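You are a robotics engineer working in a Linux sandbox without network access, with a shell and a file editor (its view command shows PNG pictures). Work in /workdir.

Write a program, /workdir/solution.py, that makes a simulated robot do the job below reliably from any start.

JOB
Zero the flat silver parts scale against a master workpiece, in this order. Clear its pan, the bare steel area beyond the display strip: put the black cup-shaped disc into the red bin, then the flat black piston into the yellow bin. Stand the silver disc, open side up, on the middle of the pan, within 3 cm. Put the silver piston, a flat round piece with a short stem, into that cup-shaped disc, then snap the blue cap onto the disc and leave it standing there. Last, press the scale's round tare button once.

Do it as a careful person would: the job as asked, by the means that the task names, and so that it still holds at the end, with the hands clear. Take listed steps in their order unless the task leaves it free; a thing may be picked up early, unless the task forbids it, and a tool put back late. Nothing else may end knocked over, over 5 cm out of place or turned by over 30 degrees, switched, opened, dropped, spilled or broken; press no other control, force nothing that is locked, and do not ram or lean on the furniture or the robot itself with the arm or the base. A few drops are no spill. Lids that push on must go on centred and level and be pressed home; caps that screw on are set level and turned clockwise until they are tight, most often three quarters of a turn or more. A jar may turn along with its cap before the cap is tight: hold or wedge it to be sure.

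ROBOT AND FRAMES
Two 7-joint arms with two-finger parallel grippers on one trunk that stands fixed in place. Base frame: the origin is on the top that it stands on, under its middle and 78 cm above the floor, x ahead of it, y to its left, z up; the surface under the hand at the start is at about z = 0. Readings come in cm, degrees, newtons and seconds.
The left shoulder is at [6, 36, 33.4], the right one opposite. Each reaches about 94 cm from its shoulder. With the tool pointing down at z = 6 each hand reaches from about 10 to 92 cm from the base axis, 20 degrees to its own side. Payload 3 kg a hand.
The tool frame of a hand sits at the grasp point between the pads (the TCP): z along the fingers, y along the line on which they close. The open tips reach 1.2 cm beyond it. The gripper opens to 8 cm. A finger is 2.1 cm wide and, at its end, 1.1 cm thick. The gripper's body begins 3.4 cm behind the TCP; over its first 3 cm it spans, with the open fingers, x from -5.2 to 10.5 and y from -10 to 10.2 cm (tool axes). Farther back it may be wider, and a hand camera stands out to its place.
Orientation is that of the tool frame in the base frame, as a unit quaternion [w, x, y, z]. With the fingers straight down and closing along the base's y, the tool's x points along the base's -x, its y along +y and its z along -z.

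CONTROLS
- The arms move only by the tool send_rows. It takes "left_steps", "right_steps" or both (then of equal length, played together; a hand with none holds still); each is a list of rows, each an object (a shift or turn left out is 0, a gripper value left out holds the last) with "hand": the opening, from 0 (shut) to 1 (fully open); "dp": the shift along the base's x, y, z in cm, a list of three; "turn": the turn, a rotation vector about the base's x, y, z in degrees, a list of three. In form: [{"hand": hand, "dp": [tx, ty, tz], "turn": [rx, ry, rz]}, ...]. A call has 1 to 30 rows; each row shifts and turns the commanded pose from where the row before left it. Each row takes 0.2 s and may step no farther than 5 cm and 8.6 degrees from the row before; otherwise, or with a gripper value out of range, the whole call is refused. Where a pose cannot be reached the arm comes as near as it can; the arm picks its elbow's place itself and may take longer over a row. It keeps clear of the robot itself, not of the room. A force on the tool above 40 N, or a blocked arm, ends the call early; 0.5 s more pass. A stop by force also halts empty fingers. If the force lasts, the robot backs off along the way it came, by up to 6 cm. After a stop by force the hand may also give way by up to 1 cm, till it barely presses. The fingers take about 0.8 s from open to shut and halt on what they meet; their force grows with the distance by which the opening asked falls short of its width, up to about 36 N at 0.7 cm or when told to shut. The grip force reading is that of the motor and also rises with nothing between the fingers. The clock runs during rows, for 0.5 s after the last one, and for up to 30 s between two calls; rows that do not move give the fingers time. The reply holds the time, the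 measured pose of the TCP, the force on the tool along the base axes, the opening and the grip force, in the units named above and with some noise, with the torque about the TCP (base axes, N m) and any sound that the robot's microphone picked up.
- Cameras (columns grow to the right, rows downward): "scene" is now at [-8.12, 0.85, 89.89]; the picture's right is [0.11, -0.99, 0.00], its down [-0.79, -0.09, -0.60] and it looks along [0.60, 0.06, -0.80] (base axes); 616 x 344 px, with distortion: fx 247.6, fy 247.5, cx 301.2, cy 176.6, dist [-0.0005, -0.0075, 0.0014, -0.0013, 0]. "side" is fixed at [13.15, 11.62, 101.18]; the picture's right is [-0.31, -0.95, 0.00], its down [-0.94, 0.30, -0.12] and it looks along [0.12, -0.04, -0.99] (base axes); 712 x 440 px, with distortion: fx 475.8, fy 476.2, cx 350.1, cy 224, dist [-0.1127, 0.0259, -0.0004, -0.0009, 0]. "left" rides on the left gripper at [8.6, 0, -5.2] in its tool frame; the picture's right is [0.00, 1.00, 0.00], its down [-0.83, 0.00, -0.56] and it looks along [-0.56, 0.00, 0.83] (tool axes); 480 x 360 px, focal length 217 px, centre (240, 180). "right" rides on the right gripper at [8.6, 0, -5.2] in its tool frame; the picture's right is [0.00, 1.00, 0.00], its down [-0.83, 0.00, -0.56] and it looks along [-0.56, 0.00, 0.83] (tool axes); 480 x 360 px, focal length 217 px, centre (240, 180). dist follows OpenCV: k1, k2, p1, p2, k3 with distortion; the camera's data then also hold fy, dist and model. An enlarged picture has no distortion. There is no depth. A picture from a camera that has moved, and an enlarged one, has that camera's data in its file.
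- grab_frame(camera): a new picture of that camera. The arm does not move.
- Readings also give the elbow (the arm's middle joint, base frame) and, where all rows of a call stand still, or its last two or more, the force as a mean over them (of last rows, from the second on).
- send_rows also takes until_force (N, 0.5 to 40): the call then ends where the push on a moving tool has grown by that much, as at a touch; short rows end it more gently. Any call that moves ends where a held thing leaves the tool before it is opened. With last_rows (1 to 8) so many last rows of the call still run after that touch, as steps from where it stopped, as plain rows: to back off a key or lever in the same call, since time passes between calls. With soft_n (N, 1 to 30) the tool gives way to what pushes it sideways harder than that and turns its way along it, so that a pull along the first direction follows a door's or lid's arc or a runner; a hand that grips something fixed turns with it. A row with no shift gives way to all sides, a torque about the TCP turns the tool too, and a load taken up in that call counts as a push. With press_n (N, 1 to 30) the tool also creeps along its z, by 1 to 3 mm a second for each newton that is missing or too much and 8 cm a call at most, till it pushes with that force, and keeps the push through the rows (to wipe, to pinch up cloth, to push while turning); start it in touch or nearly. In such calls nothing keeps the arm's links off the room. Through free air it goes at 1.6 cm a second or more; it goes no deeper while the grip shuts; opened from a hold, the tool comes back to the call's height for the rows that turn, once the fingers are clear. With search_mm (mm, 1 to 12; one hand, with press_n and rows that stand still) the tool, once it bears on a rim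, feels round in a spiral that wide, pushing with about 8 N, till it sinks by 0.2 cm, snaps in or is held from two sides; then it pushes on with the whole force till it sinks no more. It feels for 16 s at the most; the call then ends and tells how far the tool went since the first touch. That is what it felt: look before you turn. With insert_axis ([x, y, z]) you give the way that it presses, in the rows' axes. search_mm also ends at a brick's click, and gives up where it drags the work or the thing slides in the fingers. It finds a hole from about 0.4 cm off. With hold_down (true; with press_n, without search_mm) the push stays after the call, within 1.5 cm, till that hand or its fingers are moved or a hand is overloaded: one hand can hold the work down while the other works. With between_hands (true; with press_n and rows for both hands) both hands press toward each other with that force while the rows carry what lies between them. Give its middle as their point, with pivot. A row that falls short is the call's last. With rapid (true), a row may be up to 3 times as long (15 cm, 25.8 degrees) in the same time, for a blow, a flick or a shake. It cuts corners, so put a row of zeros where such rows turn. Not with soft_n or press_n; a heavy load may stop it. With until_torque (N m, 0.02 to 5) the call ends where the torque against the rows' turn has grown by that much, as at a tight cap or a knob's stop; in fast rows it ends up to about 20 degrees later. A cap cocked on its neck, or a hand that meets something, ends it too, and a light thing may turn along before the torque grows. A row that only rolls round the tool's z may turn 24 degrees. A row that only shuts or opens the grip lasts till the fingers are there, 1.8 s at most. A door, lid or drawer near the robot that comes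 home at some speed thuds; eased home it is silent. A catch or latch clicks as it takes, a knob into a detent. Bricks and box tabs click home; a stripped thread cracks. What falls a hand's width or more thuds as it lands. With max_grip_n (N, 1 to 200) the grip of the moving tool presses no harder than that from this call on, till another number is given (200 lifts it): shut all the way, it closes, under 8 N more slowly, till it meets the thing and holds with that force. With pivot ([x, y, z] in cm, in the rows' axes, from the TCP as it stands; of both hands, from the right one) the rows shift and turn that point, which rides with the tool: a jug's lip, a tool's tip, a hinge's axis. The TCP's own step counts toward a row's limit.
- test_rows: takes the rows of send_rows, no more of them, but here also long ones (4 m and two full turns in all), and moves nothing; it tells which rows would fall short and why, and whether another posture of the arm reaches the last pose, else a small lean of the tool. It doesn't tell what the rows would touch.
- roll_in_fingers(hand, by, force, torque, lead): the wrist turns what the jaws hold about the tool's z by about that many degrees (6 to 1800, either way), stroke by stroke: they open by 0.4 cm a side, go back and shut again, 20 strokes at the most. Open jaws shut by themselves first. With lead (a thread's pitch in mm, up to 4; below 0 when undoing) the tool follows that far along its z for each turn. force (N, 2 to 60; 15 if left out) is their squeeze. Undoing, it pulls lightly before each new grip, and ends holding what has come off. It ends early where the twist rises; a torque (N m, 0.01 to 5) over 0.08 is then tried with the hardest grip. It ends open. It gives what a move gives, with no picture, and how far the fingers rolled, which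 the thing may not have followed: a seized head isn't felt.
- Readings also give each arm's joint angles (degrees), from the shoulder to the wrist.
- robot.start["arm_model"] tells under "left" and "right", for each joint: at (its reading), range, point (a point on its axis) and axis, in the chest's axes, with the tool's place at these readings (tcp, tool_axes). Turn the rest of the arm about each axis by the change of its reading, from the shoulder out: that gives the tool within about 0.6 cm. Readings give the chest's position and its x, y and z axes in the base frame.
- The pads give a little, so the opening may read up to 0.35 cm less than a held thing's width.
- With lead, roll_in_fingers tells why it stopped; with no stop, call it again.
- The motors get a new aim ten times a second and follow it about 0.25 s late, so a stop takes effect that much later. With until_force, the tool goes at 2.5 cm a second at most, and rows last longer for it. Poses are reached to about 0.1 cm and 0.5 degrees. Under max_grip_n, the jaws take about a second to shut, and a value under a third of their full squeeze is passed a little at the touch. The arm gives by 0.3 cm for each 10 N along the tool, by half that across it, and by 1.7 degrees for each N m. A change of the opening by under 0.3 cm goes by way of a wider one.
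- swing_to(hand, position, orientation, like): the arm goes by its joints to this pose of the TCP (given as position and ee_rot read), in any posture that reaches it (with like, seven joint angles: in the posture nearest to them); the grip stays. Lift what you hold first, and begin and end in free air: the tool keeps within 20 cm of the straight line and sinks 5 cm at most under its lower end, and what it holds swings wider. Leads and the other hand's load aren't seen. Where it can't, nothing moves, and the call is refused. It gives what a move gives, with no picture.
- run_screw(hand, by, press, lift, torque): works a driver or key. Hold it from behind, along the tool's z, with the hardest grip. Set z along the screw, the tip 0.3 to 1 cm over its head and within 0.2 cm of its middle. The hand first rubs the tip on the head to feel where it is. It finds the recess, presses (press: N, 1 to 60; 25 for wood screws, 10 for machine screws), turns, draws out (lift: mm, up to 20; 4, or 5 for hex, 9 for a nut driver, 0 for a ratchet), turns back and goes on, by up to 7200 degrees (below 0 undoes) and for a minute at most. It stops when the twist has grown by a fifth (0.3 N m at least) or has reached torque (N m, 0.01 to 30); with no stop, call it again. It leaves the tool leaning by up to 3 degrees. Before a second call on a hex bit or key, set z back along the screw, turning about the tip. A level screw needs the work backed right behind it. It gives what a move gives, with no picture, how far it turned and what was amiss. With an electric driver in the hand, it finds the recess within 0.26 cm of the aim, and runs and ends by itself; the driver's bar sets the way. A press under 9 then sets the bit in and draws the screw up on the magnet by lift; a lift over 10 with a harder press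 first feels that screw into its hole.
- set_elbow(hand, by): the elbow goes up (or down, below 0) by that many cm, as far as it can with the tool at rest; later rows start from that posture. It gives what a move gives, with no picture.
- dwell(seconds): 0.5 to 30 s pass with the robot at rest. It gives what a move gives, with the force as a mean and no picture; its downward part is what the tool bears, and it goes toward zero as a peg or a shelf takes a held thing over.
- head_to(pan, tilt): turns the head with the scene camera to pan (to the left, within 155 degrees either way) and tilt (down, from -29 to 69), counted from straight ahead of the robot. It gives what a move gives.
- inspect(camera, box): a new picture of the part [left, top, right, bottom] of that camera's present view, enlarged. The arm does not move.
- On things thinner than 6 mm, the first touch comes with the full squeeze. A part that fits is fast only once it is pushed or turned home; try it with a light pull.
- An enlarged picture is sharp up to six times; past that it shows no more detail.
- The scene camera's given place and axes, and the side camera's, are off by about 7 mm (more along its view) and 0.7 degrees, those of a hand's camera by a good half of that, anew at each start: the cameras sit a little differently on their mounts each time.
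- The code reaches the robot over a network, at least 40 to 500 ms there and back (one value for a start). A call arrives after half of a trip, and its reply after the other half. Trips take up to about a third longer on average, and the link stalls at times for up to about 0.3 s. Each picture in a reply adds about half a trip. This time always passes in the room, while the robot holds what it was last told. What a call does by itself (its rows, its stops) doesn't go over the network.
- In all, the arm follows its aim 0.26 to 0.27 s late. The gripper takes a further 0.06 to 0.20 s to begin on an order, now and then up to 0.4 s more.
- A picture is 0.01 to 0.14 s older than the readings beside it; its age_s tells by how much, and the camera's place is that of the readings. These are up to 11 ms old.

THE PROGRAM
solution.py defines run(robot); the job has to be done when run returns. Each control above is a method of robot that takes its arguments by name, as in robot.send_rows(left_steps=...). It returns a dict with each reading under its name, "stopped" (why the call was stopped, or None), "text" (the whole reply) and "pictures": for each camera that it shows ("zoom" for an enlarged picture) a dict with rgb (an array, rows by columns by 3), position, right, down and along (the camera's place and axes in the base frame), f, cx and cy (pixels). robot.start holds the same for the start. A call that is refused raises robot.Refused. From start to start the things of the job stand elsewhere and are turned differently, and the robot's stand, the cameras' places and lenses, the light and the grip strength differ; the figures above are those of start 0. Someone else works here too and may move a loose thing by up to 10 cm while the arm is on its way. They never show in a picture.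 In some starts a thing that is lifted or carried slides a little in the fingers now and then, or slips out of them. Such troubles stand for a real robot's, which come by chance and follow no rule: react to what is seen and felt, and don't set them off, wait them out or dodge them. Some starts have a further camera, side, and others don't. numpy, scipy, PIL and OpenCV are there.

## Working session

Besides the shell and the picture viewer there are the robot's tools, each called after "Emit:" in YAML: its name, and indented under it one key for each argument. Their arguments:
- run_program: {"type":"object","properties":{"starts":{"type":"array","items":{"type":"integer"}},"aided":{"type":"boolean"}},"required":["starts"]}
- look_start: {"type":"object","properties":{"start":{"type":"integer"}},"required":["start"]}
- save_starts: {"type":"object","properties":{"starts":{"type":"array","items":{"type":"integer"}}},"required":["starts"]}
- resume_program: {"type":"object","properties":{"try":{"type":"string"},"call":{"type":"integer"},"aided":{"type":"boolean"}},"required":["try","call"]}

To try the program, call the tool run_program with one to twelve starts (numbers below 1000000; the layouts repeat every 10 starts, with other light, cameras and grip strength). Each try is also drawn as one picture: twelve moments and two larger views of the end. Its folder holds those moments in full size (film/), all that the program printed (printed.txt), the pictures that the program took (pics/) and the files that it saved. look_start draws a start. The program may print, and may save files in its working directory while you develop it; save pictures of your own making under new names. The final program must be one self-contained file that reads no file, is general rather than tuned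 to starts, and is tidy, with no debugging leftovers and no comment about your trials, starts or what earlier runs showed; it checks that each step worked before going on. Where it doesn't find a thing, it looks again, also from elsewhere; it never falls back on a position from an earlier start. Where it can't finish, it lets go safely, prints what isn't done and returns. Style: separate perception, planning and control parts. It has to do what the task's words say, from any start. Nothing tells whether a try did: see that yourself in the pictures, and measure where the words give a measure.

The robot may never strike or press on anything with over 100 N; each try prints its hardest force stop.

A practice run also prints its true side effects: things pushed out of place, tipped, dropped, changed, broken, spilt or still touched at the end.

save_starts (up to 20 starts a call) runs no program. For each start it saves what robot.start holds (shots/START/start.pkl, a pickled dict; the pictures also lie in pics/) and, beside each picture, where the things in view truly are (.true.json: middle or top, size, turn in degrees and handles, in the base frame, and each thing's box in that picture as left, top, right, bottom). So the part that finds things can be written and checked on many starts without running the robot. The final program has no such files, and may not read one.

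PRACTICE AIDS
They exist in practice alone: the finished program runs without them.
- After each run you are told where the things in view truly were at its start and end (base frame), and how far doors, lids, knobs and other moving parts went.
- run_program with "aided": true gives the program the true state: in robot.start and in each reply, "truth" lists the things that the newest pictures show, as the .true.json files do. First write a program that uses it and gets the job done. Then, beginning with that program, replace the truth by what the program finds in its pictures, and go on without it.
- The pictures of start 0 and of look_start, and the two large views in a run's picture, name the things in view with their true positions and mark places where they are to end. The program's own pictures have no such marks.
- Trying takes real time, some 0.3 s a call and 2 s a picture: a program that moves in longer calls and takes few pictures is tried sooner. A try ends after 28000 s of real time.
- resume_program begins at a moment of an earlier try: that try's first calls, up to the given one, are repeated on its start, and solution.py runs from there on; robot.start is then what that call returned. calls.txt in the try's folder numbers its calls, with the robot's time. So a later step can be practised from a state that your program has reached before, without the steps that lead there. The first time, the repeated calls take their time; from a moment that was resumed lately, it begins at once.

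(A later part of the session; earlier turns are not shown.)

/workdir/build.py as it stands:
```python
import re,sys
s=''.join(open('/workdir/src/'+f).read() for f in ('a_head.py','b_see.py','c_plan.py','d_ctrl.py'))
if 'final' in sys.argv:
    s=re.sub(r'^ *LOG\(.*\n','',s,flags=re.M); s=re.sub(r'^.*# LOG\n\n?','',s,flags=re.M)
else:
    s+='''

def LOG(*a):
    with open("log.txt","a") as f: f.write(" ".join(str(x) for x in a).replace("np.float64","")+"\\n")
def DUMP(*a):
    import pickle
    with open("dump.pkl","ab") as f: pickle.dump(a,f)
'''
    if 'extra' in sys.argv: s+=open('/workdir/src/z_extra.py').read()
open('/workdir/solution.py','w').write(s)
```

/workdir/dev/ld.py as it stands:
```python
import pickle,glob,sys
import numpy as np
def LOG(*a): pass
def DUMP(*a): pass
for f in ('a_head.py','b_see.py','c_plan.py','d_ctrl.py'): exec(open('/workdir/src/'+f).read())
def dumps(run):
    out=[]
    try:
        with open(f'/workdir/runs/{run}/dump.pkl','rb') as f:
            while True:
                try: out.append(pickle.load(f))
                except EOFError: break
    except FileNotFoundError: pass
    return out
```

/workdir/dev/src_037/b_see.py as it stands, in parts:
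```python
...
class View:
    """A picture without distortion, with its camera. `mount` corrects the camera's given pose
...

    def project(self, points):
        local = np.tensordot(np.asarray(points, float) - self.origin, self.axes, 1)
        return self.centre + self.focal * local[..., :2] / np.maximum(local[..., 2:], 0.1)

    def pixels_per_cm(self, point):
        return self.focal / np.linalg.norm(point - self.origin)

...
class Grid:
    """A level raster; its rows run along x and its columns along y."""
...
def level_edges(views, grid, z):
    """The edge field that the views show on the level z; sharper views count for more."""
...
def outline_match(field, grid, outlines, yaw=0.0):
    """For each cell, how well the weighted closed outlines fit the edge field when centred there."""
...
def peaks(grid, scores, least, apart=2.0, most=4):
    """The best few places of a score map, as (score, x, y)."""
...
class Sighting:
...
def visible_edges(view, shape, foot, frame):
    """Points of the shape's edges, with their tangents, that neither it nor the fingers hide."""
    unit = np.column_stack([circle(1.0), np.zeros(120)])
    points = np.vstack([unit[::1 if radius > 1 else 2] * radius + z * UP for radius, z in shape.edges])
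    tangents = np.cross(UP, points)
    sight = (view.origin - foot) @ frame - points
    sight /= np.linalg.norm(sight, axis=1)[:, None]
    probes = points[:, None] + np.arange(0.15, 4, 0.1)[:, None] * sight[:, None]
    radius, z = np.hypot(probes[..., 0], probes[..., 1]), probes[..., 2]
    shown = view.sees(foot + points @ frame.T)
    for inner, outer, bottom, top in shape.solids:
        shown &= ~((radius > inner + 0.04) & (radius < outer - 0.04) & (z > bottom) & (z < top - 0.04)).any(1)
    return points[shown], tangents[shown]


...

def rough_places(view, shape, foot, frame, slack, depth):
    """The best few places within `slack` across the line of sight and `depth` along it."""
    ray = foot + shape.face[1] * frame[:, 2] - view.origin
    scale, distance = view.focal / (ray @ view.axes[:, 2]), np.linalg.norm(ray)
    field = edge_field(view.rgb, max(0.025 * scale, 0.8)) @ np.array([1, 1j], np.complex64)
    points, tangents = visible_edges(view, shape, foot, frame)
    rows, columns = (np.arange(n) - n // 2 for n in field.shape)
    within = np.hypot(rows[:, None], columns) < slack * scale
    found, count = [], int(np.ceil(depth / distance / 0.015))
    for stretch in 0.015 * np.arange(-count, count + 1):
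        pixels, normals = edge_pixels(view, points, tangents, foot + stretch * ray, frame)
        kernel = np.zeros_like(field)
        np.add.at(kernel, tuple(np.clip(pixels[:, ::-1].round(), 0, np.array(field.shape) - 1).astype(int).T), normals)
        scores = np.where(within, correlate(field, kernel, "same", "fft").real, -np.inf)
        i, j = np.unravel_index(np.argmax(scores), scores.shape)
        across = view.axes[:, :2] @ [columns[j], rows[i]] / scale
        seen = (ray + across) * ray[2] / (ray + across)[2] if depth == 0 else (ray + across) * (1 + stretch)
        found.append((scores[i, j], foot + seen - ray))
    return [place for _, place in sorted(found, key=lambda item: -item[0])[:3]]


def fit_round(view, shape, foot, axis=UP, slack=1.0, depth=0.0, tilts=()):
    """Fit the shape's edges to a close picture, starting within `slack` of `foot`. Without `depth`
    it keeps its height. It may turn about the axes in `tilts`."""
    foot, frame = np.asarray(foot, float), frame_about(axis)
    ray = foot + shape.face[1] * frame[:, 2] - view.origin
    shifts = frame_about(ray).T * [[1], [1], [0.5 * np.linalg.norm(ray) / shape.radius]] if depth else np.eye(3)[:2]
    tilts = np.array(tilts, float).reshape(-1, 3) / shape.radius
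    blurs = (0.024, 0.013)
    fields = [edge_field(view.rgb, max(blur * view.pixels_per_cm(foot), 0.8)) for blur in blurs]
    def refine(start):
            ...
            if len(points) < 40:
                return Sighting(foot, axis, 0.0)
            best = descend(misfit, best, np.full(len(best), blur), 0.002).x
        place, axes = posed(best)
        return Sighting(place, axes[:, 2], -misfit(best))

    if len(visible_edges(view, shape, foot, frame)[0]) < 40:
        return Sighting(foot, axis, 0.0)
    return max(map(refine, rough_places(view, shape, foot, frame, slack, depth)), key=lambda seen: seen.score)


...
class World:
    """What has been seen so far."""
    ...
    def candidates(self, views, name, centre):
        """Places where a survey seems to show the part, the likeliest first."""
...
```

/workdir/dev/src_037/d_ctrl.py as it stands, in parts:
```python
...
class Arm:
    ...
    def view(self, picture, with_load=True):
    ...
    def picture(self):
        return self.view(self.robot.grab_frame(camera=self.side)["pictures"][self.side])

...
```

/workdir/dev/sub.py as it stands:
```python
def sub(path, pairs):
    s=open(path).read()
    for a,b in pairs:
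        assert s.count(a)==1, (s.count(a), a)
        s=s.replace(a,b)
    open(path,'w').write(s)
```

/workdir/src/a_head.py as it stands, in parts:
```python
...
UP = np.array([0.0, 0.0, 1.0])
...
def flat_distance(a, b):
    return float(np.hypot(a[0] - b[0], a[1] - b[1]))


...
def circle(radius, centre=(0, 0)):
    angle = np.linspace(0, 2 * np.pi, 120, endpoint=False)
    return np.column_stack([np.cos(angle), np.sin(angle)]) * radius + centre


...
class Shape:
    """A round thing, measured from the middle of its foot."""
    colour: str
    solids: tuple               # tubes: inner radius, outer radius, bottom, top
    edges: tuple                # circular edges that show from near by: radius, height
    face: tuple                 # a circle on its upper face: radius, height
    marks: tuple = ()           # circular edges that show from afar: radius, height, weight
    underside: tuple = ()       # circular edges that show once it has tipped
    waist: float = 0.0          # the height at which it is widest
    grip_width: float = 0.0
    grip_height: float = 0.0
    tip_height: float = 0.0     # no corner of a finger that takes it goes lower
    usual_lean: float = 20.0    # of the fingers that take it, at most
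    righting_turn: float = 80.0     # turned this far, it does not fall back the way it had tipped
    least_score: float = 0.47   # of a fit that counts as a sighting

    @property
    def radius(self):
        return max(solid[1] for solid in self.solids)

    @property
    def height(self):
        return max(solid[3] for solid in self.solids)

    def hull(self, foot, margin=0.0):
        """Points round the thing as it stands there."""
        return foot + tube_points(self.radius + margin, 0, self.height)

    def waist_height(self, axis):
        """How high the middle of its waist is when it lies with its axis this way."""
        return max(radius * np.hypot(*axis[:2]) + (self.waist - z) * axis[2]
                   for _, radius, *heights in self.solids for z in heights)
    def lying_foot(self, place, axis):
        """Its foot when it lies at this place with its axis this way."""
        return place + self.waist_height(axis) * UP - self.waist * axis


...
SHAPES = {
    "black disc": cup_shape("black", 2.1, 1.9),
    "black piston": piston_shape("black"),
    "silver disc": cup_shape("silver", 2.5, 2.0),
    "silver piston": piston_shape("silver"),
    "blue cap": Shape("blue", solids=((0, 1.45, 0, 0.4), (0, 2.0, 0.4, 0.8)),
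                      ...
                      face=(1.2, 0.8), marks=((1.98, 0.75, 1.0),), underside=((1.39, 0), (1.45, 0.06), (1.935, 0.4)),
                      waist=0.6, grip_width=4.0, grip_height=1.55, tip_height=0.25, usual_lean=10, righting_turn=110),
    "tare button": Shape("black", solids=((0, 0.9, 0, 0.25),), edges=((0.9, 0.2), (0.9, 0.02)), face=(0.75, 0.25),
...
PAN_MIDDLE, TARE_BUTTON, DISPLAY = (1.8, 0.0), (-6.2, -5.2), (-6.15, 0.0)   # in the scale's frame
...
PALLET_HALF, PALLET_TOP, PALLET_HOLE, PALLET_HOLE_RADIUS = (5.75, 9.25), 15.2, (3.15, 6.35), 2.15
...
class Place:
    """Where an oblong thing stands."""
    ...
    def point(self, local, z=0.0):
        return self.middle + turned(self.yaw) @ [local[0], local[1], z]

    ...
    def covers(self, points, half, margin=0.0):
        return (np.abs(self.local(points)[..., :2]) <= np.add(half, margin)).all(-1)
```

```bash
cd /workdir; python build.py; cat > dev/tipset.py <<'E'
exec(open('/workdir/dev/ld.py').read())
def tipset():
    out=[]
    for r in (10,11,15,17,19):
        for d in dumps(f'038_start{r}'):
            if d[0]=="load": continue
            name,t,views,centre,far,near,p,fix,parts=d
            w=World(); w.scale,w.pallet=Place(*fix[0]),Place(*fix[1]); w.bins={'red':Place(*fix[2]),'yellow':Place(*fix[3])}; w.parts=dict(parts)
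            out.append(dict(name=name,t=t,views=[View(*v) for v in views],centre=centre,far=View(*far),near=View(*near),p=p,w=w,r=r))
    return out
E
cat > /tmp/t1.py <<'E'
exec(open('/workdir/dev/tipset.py').read())
S=tipset()
ims=[]
for k,s in enumerate(S):
    print(k,s['r'],s['name'],{a:b for a,b in s['t'].items() if a not in('box','name')})
    a=cv2.resize(s['near'].rgb,(240,180),interpolation=cv2.INTER_AREA).copy()
    cv2.putText(a,f"{k} {s['name']} {s['t'].get('tilt')}",(2,12),0,0.42,(255,0,0),1)
    ims.append(a)
while len(ims)%6: ims.append(ims[0]*0)
im=np.vstack([np.hstack(ims[i:i+6]) for i in range(0,len(ims),6)])
cv2.imwrite('/tmp/tip_near.png',im[...,::-1])
E
python /tmp/t1.py
```

```text
0 10 black disc {'centre': [19.1, 20.3, 2.0], 'size': [4.0, 4.0, 2.1], 'yaw': -101.0, 'tilt': 90, 'foot_top_z': [-0.4, 4.5]}
1 10 black piston {'centre': [28.9, 1.2, 1.6], 'size': [2.9, 2.9, 1.6], 'yaw': -154.0, 'tilt': 64, 'foot_top_z': [-0.6, 3.7]}
2 10 silver disc {'centre': [37.1, 21.8, 2.0], 'size': [4.0, 4.0, 2.5], 'yaw': -178.0, 'tilt': 90, 'foot_top_z': [-0.5, 4.5]}
3 11 black disc {'centre': [22.1, 9.3, 1.9], 'size': [4.0, 4.0, 2.1], 'yaw': 154.0, 'tilt': 31, 'foot_top_z': [-0.4, 4.2]}
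4 11 black piston {'centre': [27.0, -8.3, 2.6], 'size': [2.9, 2.9, 1.6], 'yaw': 102.0, 'tilt': 0, 'foot_top_z': [1.8, 3.4]}
5 11 silver disc {'centre': [30.8, 14.6, 1.3], 'size': [4.0, 4.0, 2.5], 'yaw': -173.0, 'tilt': 180, 'foot_top_z': [0.0, 2.5]}
6 11 silver piston {'centre': [39.4, 4.0, 0.8], 'size': [2.9, 2.9, 1.6], 'yaw': -43.0, 'tilt': 0, 'foot_top_z': [0.0, 1.6]}
7 11 blue cap {'centre': [31.7, 9.1, 1.0], 'size': [4.0, 4.0, 0.8], 'yaw': 5.0, 'tilt': 26, 'foot_top_z': [-0.4, 2.3]}
8 15 black disc {'centre': [30.4, 12.5, 1.1], 'size': [4.0, 4.0, 2.1], 'yaw': -18.0, 'tilt': 180, 'foot_top_z': [0.0, 2.1]}
9 15 black piston {'centre': [28.1, 9.8, 0.8], 'size': [2.9, 2.9, 1.6], 'yaw': 170.0, 'tilt': 136, 'foot_top_z': [-0.9, 2.6]}
10 15 silver disc {'centre': [27.5, -14.2, 2.0], 'size': [4.0, 4.0, 2.5], 'yaw': -9.0, 'tilt': 90, 'foot_top_z': [-0.6, 4.6]}
11 15 silver piston {'centre': [39.3, 8.5, 0.8], 'size': [2.9, 2.9, 1.6], 'yaw': 20.0, 'tilt': 0, 'foot_top_z': [0.0, 1.6]}
12 15 blue cap {'centre': [37.0, -14.9, 0.4], 'size': [4.0, 4.0, 0.8], 'yaw': 0.0, 'tilt': 0, 'foot_top_z': [0.0, 0.8]}
13 17 black disc {'centre': [33.7, -8.8, 1.9], 'size': [4.0, 4.0, 2.1], 'yaw': 18.0, 'tilt': 30, 'foot_top_z': [-0.3, 4.1]}
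14 17 black piston {'centre': [30.2, 12.3, 0.8], 'size': [2.9, 2.9, 1.6], 'yaw': 34.0, 'tilt': 137, 'foot_top_z': [-1.1, 2.8]}
15 17 silver disc {'centre': [41.2, 16.3, 2.0], 'size': [4.0, 4.0, 2.5], 'yaw': -131.0, 'tilt': 90, 'foot_top_z': [-0.2, 4.2]}
16 17 silver piston {'centre': [37.7, 13.4, 0.8], 'size': [2.9, 2.9, 1.6], 'yaw': -122.0, 'tilt': 180, 'foot_top_z': [0.0, 1.6]}
17 17 blue cap {'centre': [45.3, -11.0, 0.4], 'size': [4.0, 4.0, 0.8], 'yaw': 0.0, 'tilt': 0, 'foot_top_z': [0.0, 0.8]}
18 19 black disc {'centre': [21.4, 7.6, 1.1], 'size': [4.0, 4.0, 2.1], 'yaw': -14.0, 'tilt': 180, 'foot_top_z': [0.0, 2.1]}
19 19 black piston {'centre': [37.7, 5.4, 0.8], 'size': [2.9, 2.9, 1.6], 'yaw': -89.0, 'tilt': 0, 'foot_top_z': [0.0, 1.6]}
20 19 silver disc {'centre': [27.6, 4.0, 2.0], 'size': [4.0, 4.0, 2.5], 'yaw': 8.0, 'tilt': 90, 'foot_top_z': [-0.6, 4.6]}
21 19 silver piston {'centre': [21.8, 1.5, 1.5], 'size': [2.9, 2.9, 1.6], 'yaw': 77.0, 'tilt': 45, 'foot_top_z': [-0.2, 3.2]}
22 19 blue cap {'centre': [30.3, -17.2, 1.3], 'size': [4.0, 4.0, 0.8], 'yaw': 80.0, 'tilt': 40, 'foot_top_z': [-0.5, 3.0]}
```

View /tmp/tip_near.png

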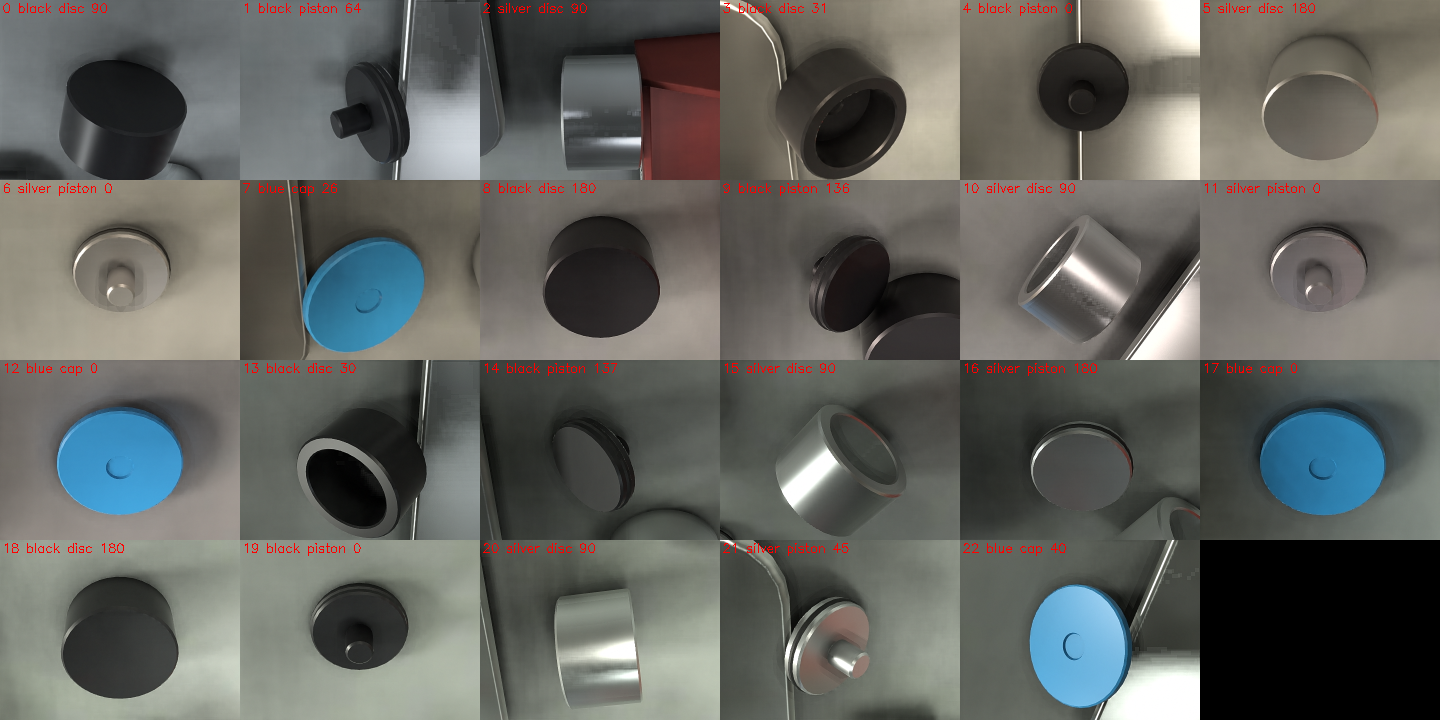

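```bash
cd /workdir; cat > /tmp/anyway.py <<'E'
def spread_axes(count):
    k = np.arange(count)
    z, angle = 1 - 2 * k / (count - 1), np.pi * (3 - np.sqrt(5)) * k
    return np.column_stack([np.sqrt(1 - z * z) * np.cos(angle), np.sqrt(1 - z * z) * np.sin(angle), z])

def frame_about(axis):
    return Rotation.align_vectors([axis], [UP])[0].as_matrix()

def shrunk(view, factor):
    p = view.picture
    rgb = cv2.resize(view.rgb, None, fx=factor, fy=factor, interpolation=cv2.INTER_AREA)
    return View({**p, "rgb": rgb, **{k: p[k] * factor for k in ("f", "cx", "cy")}}, view.mount, view.hidden)

def fit_any_way(view, shape, place, slack, N=200, PPC=12, K=6, B=0.2):
    shape = replace(shape, edges=shape.edges + shape.underside)
    small = shrunk(view, min(PPC / view.pixels_per_cm(place), 1))
    rough = []
    for axis in spread_axes(N):
        foot, frame = shape.lying_foot(place, axis), frame_about(axis)
        points, tangents = visible_edges(small, shape, foot, frame)
        if len(points) < 40: continue
        score, foot = rough_scores(small, shape, foot, frame, slack, 0)[0]
        rough.append((score - B * 0.5 * len(points), foot, axis))
    rough.sort(key=lambda r: -r[0])
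    fits = []
    for _, foot, axis in rough[:K]:
        for v, s in ((small, 0.3), (shrunk(view, min(30 / view.pixels_per_cm(place), 1)), 0.15), (view, 0.1)):
            seen = fit_round(v, shape, foot, axis, slack=s, depth=0.2, tilts=frame_about(axis).T[:2])
            foot, axis = seen.foot, seen.axis
        n = len(visible_edges(view, shape, foot, frame_about(axis))[0])
        fits.append(((seen.score - B) * n, seen))
    return max(fits, key=lambda f: f[0])[1], fits

import inspect as _i
src=open('/workdir/src/b_see.py').read()
a=src.index('def rough_places'); b=src.index('def fit_round')
exec(src[a:b].replace('def rough_places','def rough_scores').replace('[place for _, place in sorted(found, key=lambda item: -item[0])[:3]]','sorted(found, key=lambda item: -item[0])[:3]'))
E
cat > /tmp/t2.py <<'E'
exec(open('/workdir/dev/tipset.py').read())
exec(open('/tmp/anyway.py').read())
import time
S=tipset(); rng=np.random.default_rng(0); ims=[]
which=sys.argv[1]
for k,s in enumerate(S):
    sh=SHAPES[s['name']]; c=np.array(s['t']['centre']); place=np.r_[c[:2]+rng.uniform(-.7,.7,2),0]
    place[2]=1.8*(k==4)
    v=s[which]
    t0=time.time(); seen,fits=fit_any_way(v,sh,place,1.5)
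    mid=seen.foot+seen.axis*sh.height/2
    print(k,s['name'],'true',s['t']['tilt'],'fit',round(seen.tilt),'err',(mid-c).round(1),round(seen.score,2),round(time.time()-t0,1),[(round(a),round(f.tilt)) for a,f in fits])
    a=v.rgb.copy(); sh2=replace(sh,edges=sh.edges+sh.underside)
    pts,_=visible_edges(v,sh2,seen.foot,frame_about(seen.axis))
    for p in v.project(seen.foot+pts@frame_about(seen.axis).T): cv2.circle(a,tuple(int(x) for x in p),1,(255,0,0),-1)
    ims.append(cv2.resize(a,(240,180),interpolation=cv2.INTER_AREA))
while len(ims)%6: ims.append(ims[0]*0)
im=np.vstack([np.hstack(ims[i:i+6]) for i in range(0,len(ims),6)])
cv2.imwrite(f'/tmp/tip_{which}_fit.png',im[...,::-1])
E
(OMP_NUM_THREADS=1 python /tmp/t2.py near > /tmp/near.txt 2>&1 &) ; OMP_NUM_THREADS=1 python /tmp/t2.py far > /tmp/far.txt 2>&1; sleep 15; cat /tmp/near.txt /tmp/far.txt
```

```text
0 black disc true 90 fit 90 err [-0.1  0.1  0. ] 0.67 8.0 [(147, 90), (58, 66), (102, 90), (73, 88), (14, 43), (-16, 19)]
1 black piston true 64 fit 64 err [-0.1  0.   0. ] 0.59 7.0 [(227, 64), (227, 64), (226, 64), (16, 101), (226, 64), (140, 116)]
2 silver disc true 90 fit 86 err [0.3 0.2 0.2] 0.57 7.2 [(119, 86), (118, 86), (-2, 11), (5, 23), (121, 86), (-7, 93)]
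3 black disc true 31 fit 31 err [ 0.  -0.1  0. ] 0.62 7.8 [(253, 31), (253, 31), (253, 31), (140, 81), (140, 81), (253, 31)]
4 black piston true 0 fit 0 err [ 0.  -0.1  0. ] 0.57 7.2 [(225, 0), (183, 15), (225, 1), (183, 14), (225, 0), (183, 14)]
5 silver disc true 180 fit 179 err [ 0.2 -0.1 -0.2] 0.59 8.5 [(132, 179), (129, 179), (73, 1), (31, 7), (131, 179), (27, 87)]
6 silver piston true 0 fit 0 err [ 0.1 -0.1 -0.1] 0.61 9.4 [(242, 0), (137, 19), (138, 19), (242, 0), (242, 0), (179, 172)]
7 blue cap true 26 fit 27 err [ 0.1 -0.1 -0. ] 0.71 8.4 [(160, 153), (161, 153), (116, 103), (208, 27), (208, 27), (208, 27)]
8 black disc true 180 fit 179 err [ 0.1  0.1 -0. ] 0.72 8.3 [(175, 179), (176, 179), (98, 3), (116, 1), (98, 3), (47, 77)]
9 black piston true 136 fit 139 err [-0.2  0.   0.2] 0.41 8.8 [(83, 39), (5, 28), (84, 39), (103, 140), (106, 139), (8, 29)]
10 silver disc true 90 fit 90 err [ 0.1  0.  -0. ] 0.6 9.3 [(75, 68), (210, 90), (39, 77), (3, 23), (11, 23), (-12, 13)]
11 silver piston true 0 fit 0 err [0.1 0.1 0. ] 0.58 8.0 [(226, 0), (113, 23), (227, 0), (226, 0), (169, 172), (169, 172)]
12 blue cap true 0 fit 0 err [0. 0. 0.] 0.69 7.4 [(198, 0), (131, 180), (198, 0), (198, 0), (132, 180), (131, 180)]
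13 black disc true 30 fit 30 err [-0. -0. -0.] 0.71 8.6 [(312, 30), (186, 84), (186, 84), (312, 30), (312, 30), (312, 30)]
14 black piston true 137 fit 137 err [-0.1  0.   0.1] 0.54 7.0 [(170, 137), (78, 137), (29, 51), (29, 50), (48, 142), (184, 137)]
15 silver disc true 90 fit 90 err [-0.1  0.  -0. ] 0.56 7.4 [(212, 90), (212, 90), (-12, 76), (-21, 3), (-27, 19), (-10, 83)]
16 silver piston true 180 fit 179 err [-0.1 -0.   0. ] 0.68 8.0 [(224, 179), (208, 0), (208, 0), (223, 179), (225, 179), (158, 4)]
17 blue cap true 0 fit 0 err [-0.1  0.  -0. ] 0.68 7.6 [(195, 0), (127, 180), (195, 0), (128, 180), (195, 0), (128, 180)]
18 black disc true 180 fit 177 err [ 0.1 -0.   0. ] 0.66 8.0 [(158, 177), (156, 177), (110, 1), (78, 157), (53, 77), (110, 1)]
19 black piston true 0 fit 172 err [-0.1 -0.1 -0.8] 0.62 8.4 [(154, 20), (155, 20), (154, 20), (154, 20), (136, 68), (201, 172)]
20 silver disc true 90 fit 33 err [ 3.  -0.2 -5. ] 0.34 9.9 [(1, 50), (82, 33), (12, 91), (-2, 95), (54, 121), (0, 19)]
21 silver piston true 45 fit 45 err [ 0.  -0.   0.1] 0.66 8.4 [(52, 34), (262, 45), (91, 31), (120, 138), (73, 27), (264, 45)]
22 blue cap true 40 fit 40 err [0.1 0.  0. ] 0.79 7.9 [(163, 140), (132, 136), (239, 40), (163, 140), (131, 136), (239, 40)]
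0 black disc true 90 fit 92 err [-0.2 -0.3  0.4] 0.65 9.5 [(133, 84), (189, 92), (6, 31), (3, 48), (8, 40), (7, 40)]
1 black piston true 64 fit 64 err [-0.   0.  -0.1] 0.59 8.7 [(232, 64), (68, 123), (87, 123), (68, 123), (231, 64), (232, 64)]
2 silver disc true 90 fit 93 err [0.2 0.2 0. ] 0.55 8.3 [(145, 93), (1, 35), (13, 10), (13, 10), (18, 24), (6, 4)]
3 black disc true 31 fit 32 err [ 0.  -0.1  0.1] 0.66 8.0 [(299, 32), (299, 32), (299, 32), (162, 49), (299, 32), (299, 32)]
4 black piston true 0 fit 0 err [-0.1 -0.1  0.5] 0.62 8.5 [(241, 16), (275, 0), (241, 16), (275, 1), (275, 0), (275, 0)]
5 silver disc true 180 fit 179 err [ 0.2 -0.1 -0.6] 0.72 9.8 [(165, 179), (159, 179), (157, 178), (47, 21), (119, 162), (70, 16)]
6 silver piston true 0 fit 1 err [ 0.2  0.  -0.5] 0.73 9.7 [(280, 25), (282, 25), (282, 25), (323, 1), (323, 1), (277, 178)]
7 blue cap true 26 fit 28 err [ 0.  -0.1  0.2] 0.71 7.8 [(138, 35), (128, 141), (210, 28), (141, 152), (210, 28), (210, 28)]
8 black disc true 180 fit 179 err [ 0.1  0.1 -0.1] 0.78 9.1 [(188, 179), (190, 179), (80, 20), (66, 52), (188, 179), (81, 18)]
9 black piston true 136 fit 35 err [-0.2  0.3  1.8] 0.39 9.1 [(97, 147), (119, 35), (57, 15), (97, 147), (98, 147), (58, 19)]
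10 silver disc true 90 fit 46 err [ 0.3 -0.5 -5.7] 0.24 9.0 [(11, 76), (-6, 33), (-6, 33), (-23, 67), (25, 46), (-26, 60)]
11 silver piston true 0 fit 0 err [ 0.3  0.  -0.4] 0.7 10.2 [(243, 26), (239, 23), (303, 0), (243, 26), (255, 178), (256, 178)]
12 blue cap true 0 fit 0 err [-0.   0.1  0.1] 0.74 8.9 [(222, 0), (154, 180), (141, 99), (118, 103), (223, 0), (117, 104)]
13 black disc true 30 fit 30 err [-0.1  0.1 -0.1] 0.75 8.6 [(359, 30), (359, 30), (359, 30), (359, 30), (162, 22), (359, 30)]
14 black piston true 137 fit 136 err [-0.2  0.1  0.3] 0.68 9.0 [(182, 38), (182, 36), (187, 141), (182, 37), (226, 136), (182, 144)]
15 silver disc true 90 fit 50 err [  6.    3.4 -16.5] 0.39 8.9 [(-10, 48), (117, 50), (-24, 8), (-11, 49), (-15, 15), (3, 39)]
16 silver piston true 180 fit 8 err [0.1 0.1 0.2] 0.68 11.0 [(320, 8), (314, 3), (318, 3), (318, 3), (320, 7), (319, 7)]
17 blue cap true 0 fit 0 err [-0.2  0.1 -0. ] 0.75 11.1 [(228, 0), (156, 180), (228, 0), (139, 88), (155, 180), (228, 0)]
18 black disc true 180 fit 179 err [ 0.1 -0.1 -0.1] 0.78 11.2 [(188, 179), (190, 179), (137, 36), (55, 36), (84, 13), (51, 14)]
19 black piston true 0 fit 25 err [-0.6 -0.3  0.9] 0.63 9.7 [(310, 25), (297, 25), (297, 25), (301, 25), (309, 23), (304, 25)]
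20 silver disc true 90 fit 91 err [-0.2 -0.1  0.3] 0.56 7.3 [(56, 33), (154, 91), (2, 12), (4, 6), (8, 23), (6, 51)]
21 silver piston true 45 fit 135 err [ 0.2 -0.7 -1.3] 0.61 8.0 [(150, 19), (206, 135), (75, 53), (151, 20), (37, 140), (158, 21)]
22 blue cap true 40 fit 40 err [ 0.  -0.   0.1] 0.76 8.8 [(172, 140), (144, 125), (145, 125), (144, 125), (172, 140), (233, 40)]
```

```bash
cd /workdir; cat > /tmp/t3.py <<'E'
exec(open('/workdir/dev/tipset.py').read())
S=tipset(); rng=np.random.default_rng(0); ims=[]
for k,s in enumerate(S):
    name=s['name']; sh=SHAPES[name]; c=np.array(s['t']['centre']); w=s['w']; views=s['views']
    place=np.r_[c[:2],1.8*(k==4)]
    up=[fit_round(s[v],sh,place,slack=1.2,depth=0.3) for v in('far','near')]
    cands=[round(flat_distance(f,c),1) for f in w.candidates(views,name,s['centre'])]
    grid=Grid(s['centre'],20,0.1); pts=grid.points()
    out=[]
    for zs,radii in (((1.3,),np.arange(1.0,2.45,0.1)),((1.0,2.5),np.arange(0.7,1.15,0.04)*sh.radius)):
        sc=0
        for z in zs:
            field=level_edges(views,grid,z)
            sc=np.maximum(sc,outline_match(field,grid,[(circle(r),1/len(radii)) for r in radii]))
        for o,f in {**w.parts,"tare button":w.scale.point(TARE_BUTTON)}.items():
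            sc[np.linalg.norm((pts-f)[...,:2],axis=-1)<SHAPES[o].radius+1.0]=-1
        sc[w.pallet.covers(pts,PALLET_HALF,0)]=-1
        pk=peaks(grid,sc,0.0,apart=3,most=12)
        r=[i for i,(a,x,y) in enumerate(pk) if flat_distance((x,y),c)<1.8]
        out.append((r[0] if r else None, round(pk[r[0]][0],2) if r else None, round(flat_distance(pk[r[0]][1:],c),1) if r else None, round(pk[3][0],2)))
    print(k,name,s['t']['tilt'],'upright',[round(u.score,2) for u in up],cands,out,'drop dist',round(flat_distance(s['p'],c),1))
    ims.append(cv2.resize(views[0].rgb,(240,180),interpolation=cv2.INTER_AREA))
while len(ims)%6: ims.append(ims[0]*0)
cv2.imwrite('/tmp/tip_sv.png',np.vstack([np.hstack(ims[i:i+6]) for i in range(0,len(ims),6)])[...,::-1])
E
python /tmp/t3.py
```

```text
0 black disc 90 upright [np.float64(0.16), np.float64(0.13)] [28.8, 1.4] [(0, 0.34, 1.0, 0.15), (0, 0.34, 1.2, 0.19)] drop dist 19.5
1 black piston 64 upright [np.float64(0.19), np.float64(0.14)] [0.3] [(1, 0.19, 0.5, 0.17), (0, 0.35, 0.4, 0.27)] drop dist 0.7
2 silver disc 90 upright [np.float64(0.22), np.float64(0.16)] [27.8, 30.3, 0.4] [(0, 0.3, 0.2, 0.16), (0, 0.36, 0.4, 0.18)] drop dist 3.2
3 black disc 31 upright [np.float64(0.24), np.float64(0.13)] [0.6, 14.5, 24.6] [(0, 0.43, 0.4, 0.19), (0, 0.51, 0.1, 0.28)] drop dist 1.5
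4 black piston 0 upright [np.float64(0.61), np.float64(0.58)] [0.0, 9.0, 0.7] [(0, 0.28, 0.3, 0.15), (0, 0.45, 0.2, 0.19)] drop dist 0.7
5 silver disc 180 upright [np.float64(0.34), np.float64(0.31)] [0.3, 26.0] [(0, 0.3, 0.2, 0.15), (0, 0.47, 0.2, 0.19)] drop dist 7.0
6 silver piston 0 upright [np.float64(0.73), np.float64(0.61)] [0.2, 19.9] [(0, 0.39, 0.6, 0.15), (0, 0.57, 1.4, 0.24)] drop dist 14.9
7 blue cap 26 upright [np.float64(0.44), np.float64(0.22)] [0.2] [(0, 0.34, 0.2, 0.14), (0, 0.5, 0.3, 0.2)] drop dist 1.5
8 black disc 180 upright [np.float64(0.36), np.float64(0.31)] [0.3] [(0, 0.3, 0.3, 0.15), (0, 0.41, 0.3, 0.18)] drop dist 7.0
9 black piston 136 upright [np.float64(0.27), np.float64(0.18)] [14.9, 0.3, 23.6] [(0, 0.25, 0.2, 0.17), (0, 0.4, 0.3, 0.2)] drop dist 4.2
10 silver disc 90 upright [np.float64(0.13), np.float64(0.18)] [23.8] [(2, 0.21, 1.2, 0.15), (1, 0.28, 0.6, 0.25)] drop dist 3.1
11 silver piston 0 upright [np.float64(0.69), np.float64(0.58)] [0.0, 22.1, 12.8] [(0, 0.34, 0.6, 0.17), (0, 0.45, 1.2, 0.2)] drop dist 11.5
12 blue cap 0 upright [np.float64(0.73), np.float64(0.7)] [0.0] [(0, 0.3, 1.2, 0.17), (None, None, None, 0.2)] drop dist 22.7
13 black disc 30 upright [np.float64(0.32), np.float64(0.14)] [11.8, 0.6, 21.1] [(1, 0.36, 0.6, 0.19), (0, 0.49, 0.6, 0.28)] drop dist 1.5
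14 black piston 137 upright [np.float64(0.33), np.float64(0.14)] [11.4, 0.3] [(0, 0.3, 0.4, 0.17), (0, 0.45, 0.6, 0.28)] drop dist 2.8
15 silver disc 90 upright [np.float64(0.17), np.float64(0.14)] [25.9, 0.8, 7.9] [(0, 0.28, 0.5, 0.15), (1, 0.31, 0.8, 0.23)] drop dist 7.5
16 silver piston 180 upright [np.float64(0.67), np.float64(0.54)] [0.2, 20.8, 15.4] [(0, 0.38, 0.1, 0.15), (0, 0.62, 0.4, 0.29)] drop dist 3.9
17 blue cap 0 upright [np.float64(0.75), np.float64(0.7)] [0.2] [(0, 0.29, 1.5, 0.17), (None, None, None, 0.19)] drop dist 24.0
18 black disc 180 upright [np.float64(0.35), np.float64(0.3)] [0.4] [(0, 0.3, 0.3, 0.17), (0, 0.42, 0.4, 0.21)] drop dist 7.2
19 black piston 0 upright [np.float64(0.68), np.float64(0.65)] [0.2, 21.9, 15.2] [(0, 0.39, 0.4, 0.16), (0, 0.55, 1.0, 0.32)] drop dist 7.6
20 silver disc 90 upright [np.float64(0.2), np.float64(0.16)] [15.2] [(0, 0.27, 0.4, 0.16), (0, 0.3, 0.8, 0.21)] drop dist 4.5
21 silver piston 45 upright [np.float64(0.31), np.float64(0.23)] [11.1, 0.3, 8.1] [(4, 0.17, 0.4, 0.17), (2, 0.26, 0.3, 0.2)] drop dist 1.0
22 blue cap 40 upright [np.float64(0.32), np.float64(0.29)] [0.3] [(0, 0.32, 0.0, 0.13), (0, 0.42, 0.3, 0.17)] drop dist 0.8
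```

View /tmp/tip_sv.png

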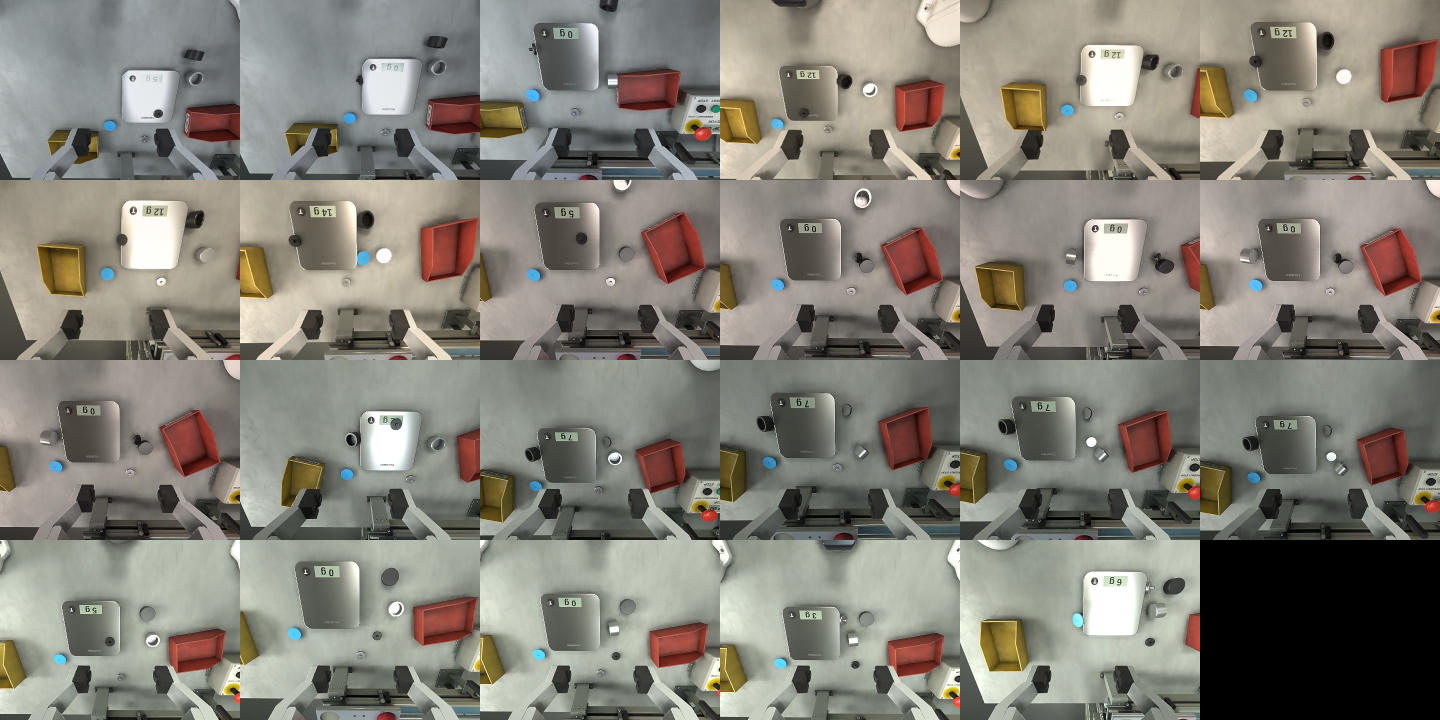

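```bash
cd /workdir; cat > /tmp/e1.py <<'E'
exec(open('/workdir/dev/sub.py').read())
sub('/workdir/src/a_head.py',[
('''    underside: tuple = ()       # circular edges that show once it has tipped
''','''    underside: tuple = ()       # circular edges that show once it has tipped
    flanks: bool = False        # whether the straight outlines of its tubes count as edges
'''),
('''    righting_turn: float = 80.0     # turned this far, it does not fall back the way it had tipped
''',''),
(''', usual_lean=10, righting_turn=110),''',''', usual_lean=10),'''),
('''    def hull(self, foot, margin=0.0):
        """Points round the thing as it stands there."""''','''    @property
    def tipped(self):
        """The shape as it shows when it lies any way up; from afar it is no more than a lump."""
        lump = tuple((share * self.radius, 0.8 * self.radius, 0.14) for share in np.linspace(0.7, 1.15, 10))
        return replace(self, edges=self.edges + self.underside, flanks=True, marks=lump)

    def hull(self, foot, margin=0.0):
        """Points round the thing as it stands there."""'''),
])
sub('/workdir/src/b_see.py',[
('''    def project(self, points):''','''    def coarsened(self, point, pixels_per_cm):
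        """The same view with no more than so many pixels to the cm at a point."""
        factor = min(pixels_per_cm / self.pixels_per_cm(point), 1)
        rgb = cv2.resize(self.rgb, None, fx=factor, fy=factor, interpolation=cv2.INTER_AREA)
        lens = {key: factor * self.picture[key] for key in ("f", "cx", "cy")}
        return View({**self.picture, **lens, "rgb": rgb}, self.mount, self.hidden)

    def project(self, points):'''),
('''    tangents = np.cross(UP, points)
    sight = (view.origin - foot) @ frame - points
''','''    tangents, eye = np.cross(UP, points), (view.origin - foot) @ frame
    if shape.flanks:
        for (_, outer, bottom, top), side in itertools.product(shape.solids, (-1, 1)):
            angle = np.arctan2(eye[1], eye[0]) + side * np.arccos(min(outer / np.hypot(*eye[:2]), 1))
            line = [(outer * np.cos(angle), outer * np.sin(angle), z) for z in np.arange(bottom, top, 0.07)]
            points, tangents = np.vstack([points, line]), np.vstack([tangents, [UP] * len(line)])
    sight = eye - points
'''),
('''    """The best few places within `slack` across the line of sight and `depth` along it."""''',
 '''    """The best few places within `slack` across the line of sight and `depth` along it, each with its support."""'''),
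('''        found.append((scores[i, j], foot + seen - ray))
    return [place for _, place in sorted(found, key=lambda item: -item[0])[:3]]
''','''        found.append((scores[i, j] - 0.1 * len(points), foot + seen - ray))
    return sorted(found, key=lambda item: -item[0])[:3]
'''),
('''    return max(map(refine, rough_places(view, shape, foot, frame, slack, depth)), key=lambda seen: seen.score)
''','''    starts = rough_places(view, shape, foot, frame, slack, depth)
    return max((refine(start) for _, start in starts), key=lambda seen: seen.score)


def fit_lying(view, shape, foot, axis, slack):
    """Fit a shape that is free to turn either way, from coarse to fine."""
    for pixels_per_cm, reach in ((12, slack), (30, 0.15), (np.inf, 0.1)):
        seen = fit_round(view.coarsened(foot, pixels_per_cm), shape, foot, axis, reach, 0.2, frame_about(axis).T[:2])
        foot, axis = seen.foot, seen.axis
    return seen


def fit_any_way(view, shape, place, slack):
    """Fit a shape that lies within `slack` of a place, whichever way up. The fit that explains most edges wins."""
    def support(seen):
        edges = len(visible_edges(view, shape, seen.foot, frame_about(seen.axis))[0])
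        afloat = abs(seen.foot[2] - shape.lying_foot(place, seen.axis)[2])
        return (seen.score - 0.2 - 0.2 * max(afloat - 0.3, 0)) * edges

    coarse, guesses = view.coarsened(place, 12), []
    for tilt in np.radians(np.arange(0, 181, 12)):
        for heading in np.linspace(0, 2 * np.pi, int(30 * np.sin(tilt)) + 1, endpoint=False):
            axis = np.array([np.sin(tilt) * np.cos(heading), np.sin(tilt) * np.sin(heading), np.cos(tilt)])
            guesses += [(*rough_places(coarse, shape, shape.lying_foot(place, axis), frame_about(axis), slack, 0)[0], axis)]
    starts = []
    for _, foot, axis in sorted(guesses, key=lambda guess: -guess[0]):
        if len(starts) < 8 and all(axis @ other < 0.95 for _, other in starts):
            starts.append((foot, axis))
    return max((fit_lying(view, shape, foot, axis, 0.3) for foot, axis in starts), key=support)
'''),
])
E
python /tmp/e1.py; cat > /tmp/t2.py <<'E'
exec(open('/workdir/dev/tipset.py').read())
import time
S=tipset(); rng=np.random.default_rng(0); ims=[]
which=sys.argv[1]
for k,s in enumerate(S):
    sh=SHAPES[s['name']].tipped; c=np.array(s['t']['centre']); place=np.r_[c[:2]+rng.uniform(-.7,.7,2),0]
    place[2]=1.8*(k==4)
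    v=s[which]
    t0=time.time(); seen=fit_any_way(v,sh,place,1.5)
    mid=seen.foot+seen.axis*sh.height/2
    print(k,s['name'],'true',s['t']['tilt'],'fit',round(seen.tilt),'err',(mid-c).round(1),round(seen.score,2),round(time.time()-t0,1))
    a=v.rgb.copy()
    pts,_=visible_edges(v,sh,seen.foot,frame_about(seen.axis))
    for p in v.project(seen.foot+pts@frame_about(seen.axis).T): cv2.circle(a,tuple(int(x) for x in p),1,(255,0,0),-1)
    ims.append(cv2.resize(a,(240,180),interpolation=cv2.INTER_AREA))
while len(ims)%6: ims.append(ims[0]*0)
im=np.vstack([np.hstack(ims[i:i+6]) for i in range(0,len(ims),6)])
cv2.imwrite(f'/tmp/tip_{which}_fit.png',im[...,::-1])
E
OMP_NUM_THREADS=1 python /tmp/t2.py near > /tmp/near.txt 2>&1 & OMP_NUM_THREADS=1 python /tmp/t2.py far > /tmp/far.txt 2>&1; wait; paste /tmp/near.txt /tmp/far.txt | cut -c1-190
```

```text
0 black disc true 90 fit 90 err [-0.1  0.1 -0. ] 0.68 13.6	0 black disc true 90 fit 92 err [-0.1 -0.8  1.2] 0.59 17.8
1 black piston true 64 fit 64 err [-0.1  0.   0. ] 0.59 12.5	1 black piston true 64 fit 63 err [-0.   0.  -0.1] 0.59 15.2
2 silver disc true 90 fit 86 err [-0.  -0.  -0.1] 0.51 14.7	2 silver disc true 90 fit 93 err [-0.   0.2 -0.1] 0.54 16.1
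3 black disc true 31 fit 31 err [ 0.  -0.1  0. ] 0.6 16.5	3 black disc true 31 fit 32 err [ 0.  -0.1  0.1] 0.63 17.0
4 black piston true 0 fit 1 err [ 0.  -0.1  0. ] 0.56 14.9	4 black piston true 0 fit 1 err [-0.1 -0.1  0.5] 0.61 15.0
5 silver disc true 180 fit 179 err [ 0.2 -0.1 -0.1] 0.56 16.8	5 silver disc true 180 fit 160 err [ 0.4  0.3 -0.8] 0.72 17.1
6 silver piston true 0 fit 0 err [ 0.1 -0.1 -0.1] 0.61 16.6	6 silver piston true 0 fit 1 err [ 0.2  0.  -0.5] 0.73 20.4
7 blue cap true 26 fit 27 err [ 0.1 -0.1 -0. ] 0.72 15.5	7 blue cap true 26 fit 28 err [ 0.  -0.1  0.2] 0.71 16.0
8 black disc true 180 fit 179 err [ 0.1  0.1 -0.1] 0.7 15.2	8 black disc true 180 fit 179 err [ 0.1  0.1 -0.1] 0.77 17.2
9 black piston true 136 fit 136 err [-0.   0.1  0.1] 0.61 14.5	9 black piston true 136 fit 136 err [-0.  -0.   0.4] 0.62 17.8
10 silver disc true 90 fit 90 err [ 0.1  0.  -0. ] 0.59 16.4	10 silver disc true 90 fit 76 err [-0.6  0.9  1. ] 0.24 16.7
11 silver piston true 0 fit 0 err [ 0.1  0.1 -0. ] 0.59 15.0	11 silver piston true 0 fit 0 err [ 0.2  0.  -0.3] 0.7 17.4
12 blue cap true 0 fit 0 err [0.1 0.  0. ] 0.69 14.5	12 blue cap true 0 fit 0 err [-0.   0.   0.1] 0.74 18.1
13 black disc true 30 fit 30 err [-0. -0. -0.] 0.68 15.9	13 black disc true 30 fit 30 err [-0.1  0.1 -0.1] 0.73 17.3
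14 black piston true 137 fit 137 err [-0.1  0.   0.1] 0.51 14.6	14 black piston true 137 fit 138 err [-0.2 -0.   0.5] 0.62 16.8
15 silver disc true 90 fit 90 err [-0.1  0.  -0. ] 0.53 14.0	15 silver disc true 90 fit 89 err [-0.1  0.1 -0.2] 0.45 17.4
16 silver piston true 180 fit 179 err [-0.1 -0.   0. ] 0.68 14.9	16 silver piston true 180 fit 9 err [0.1 0.1 0.2] 0.65 17.4
17 blue cap true 0 fit 0 err [-0.1  0.   0. ] 0.69 16.0	17 blue cap true 0 fit 0 err [-0.2  0.1 -0. ] 0.75 20.1
18 black disc true 180 fit 179 err [ 0.1 -0.  -0. ] 0.7 16.6	18 black disc true 180 fit 179 err [ 0.1 -0.  -0.1] 0.76 18.0
19 black piston true 0 fit 172 err [-0.1 -0.1 -0.8] 0.6 16.0	19 black piston true 0 fit 22 err [-0.5 -0.3  0.6] 0.61 16.8
20 silver disc true 90 fit 89 err [0. 0. 0.] 0.62 15.4	20 silver disc true 90 fit 90 err [ 0.  -0.1 -0. ] 0.6 16.3
21 silver piston true 45 fit 45 err [ 0.  -0.   0.1] 0.65 14.6	21 silver piston true 45 fit 45 err [ 0.  -0.1  0. ] 0.62 17.5
22 blue cap true 40 fit 40 err [ 0.1  0.  -0. ] 0.79 13.5	22 blue cap true 40 fit 40 err [ 0.  -0.   0.1] 0.77 16.7
```

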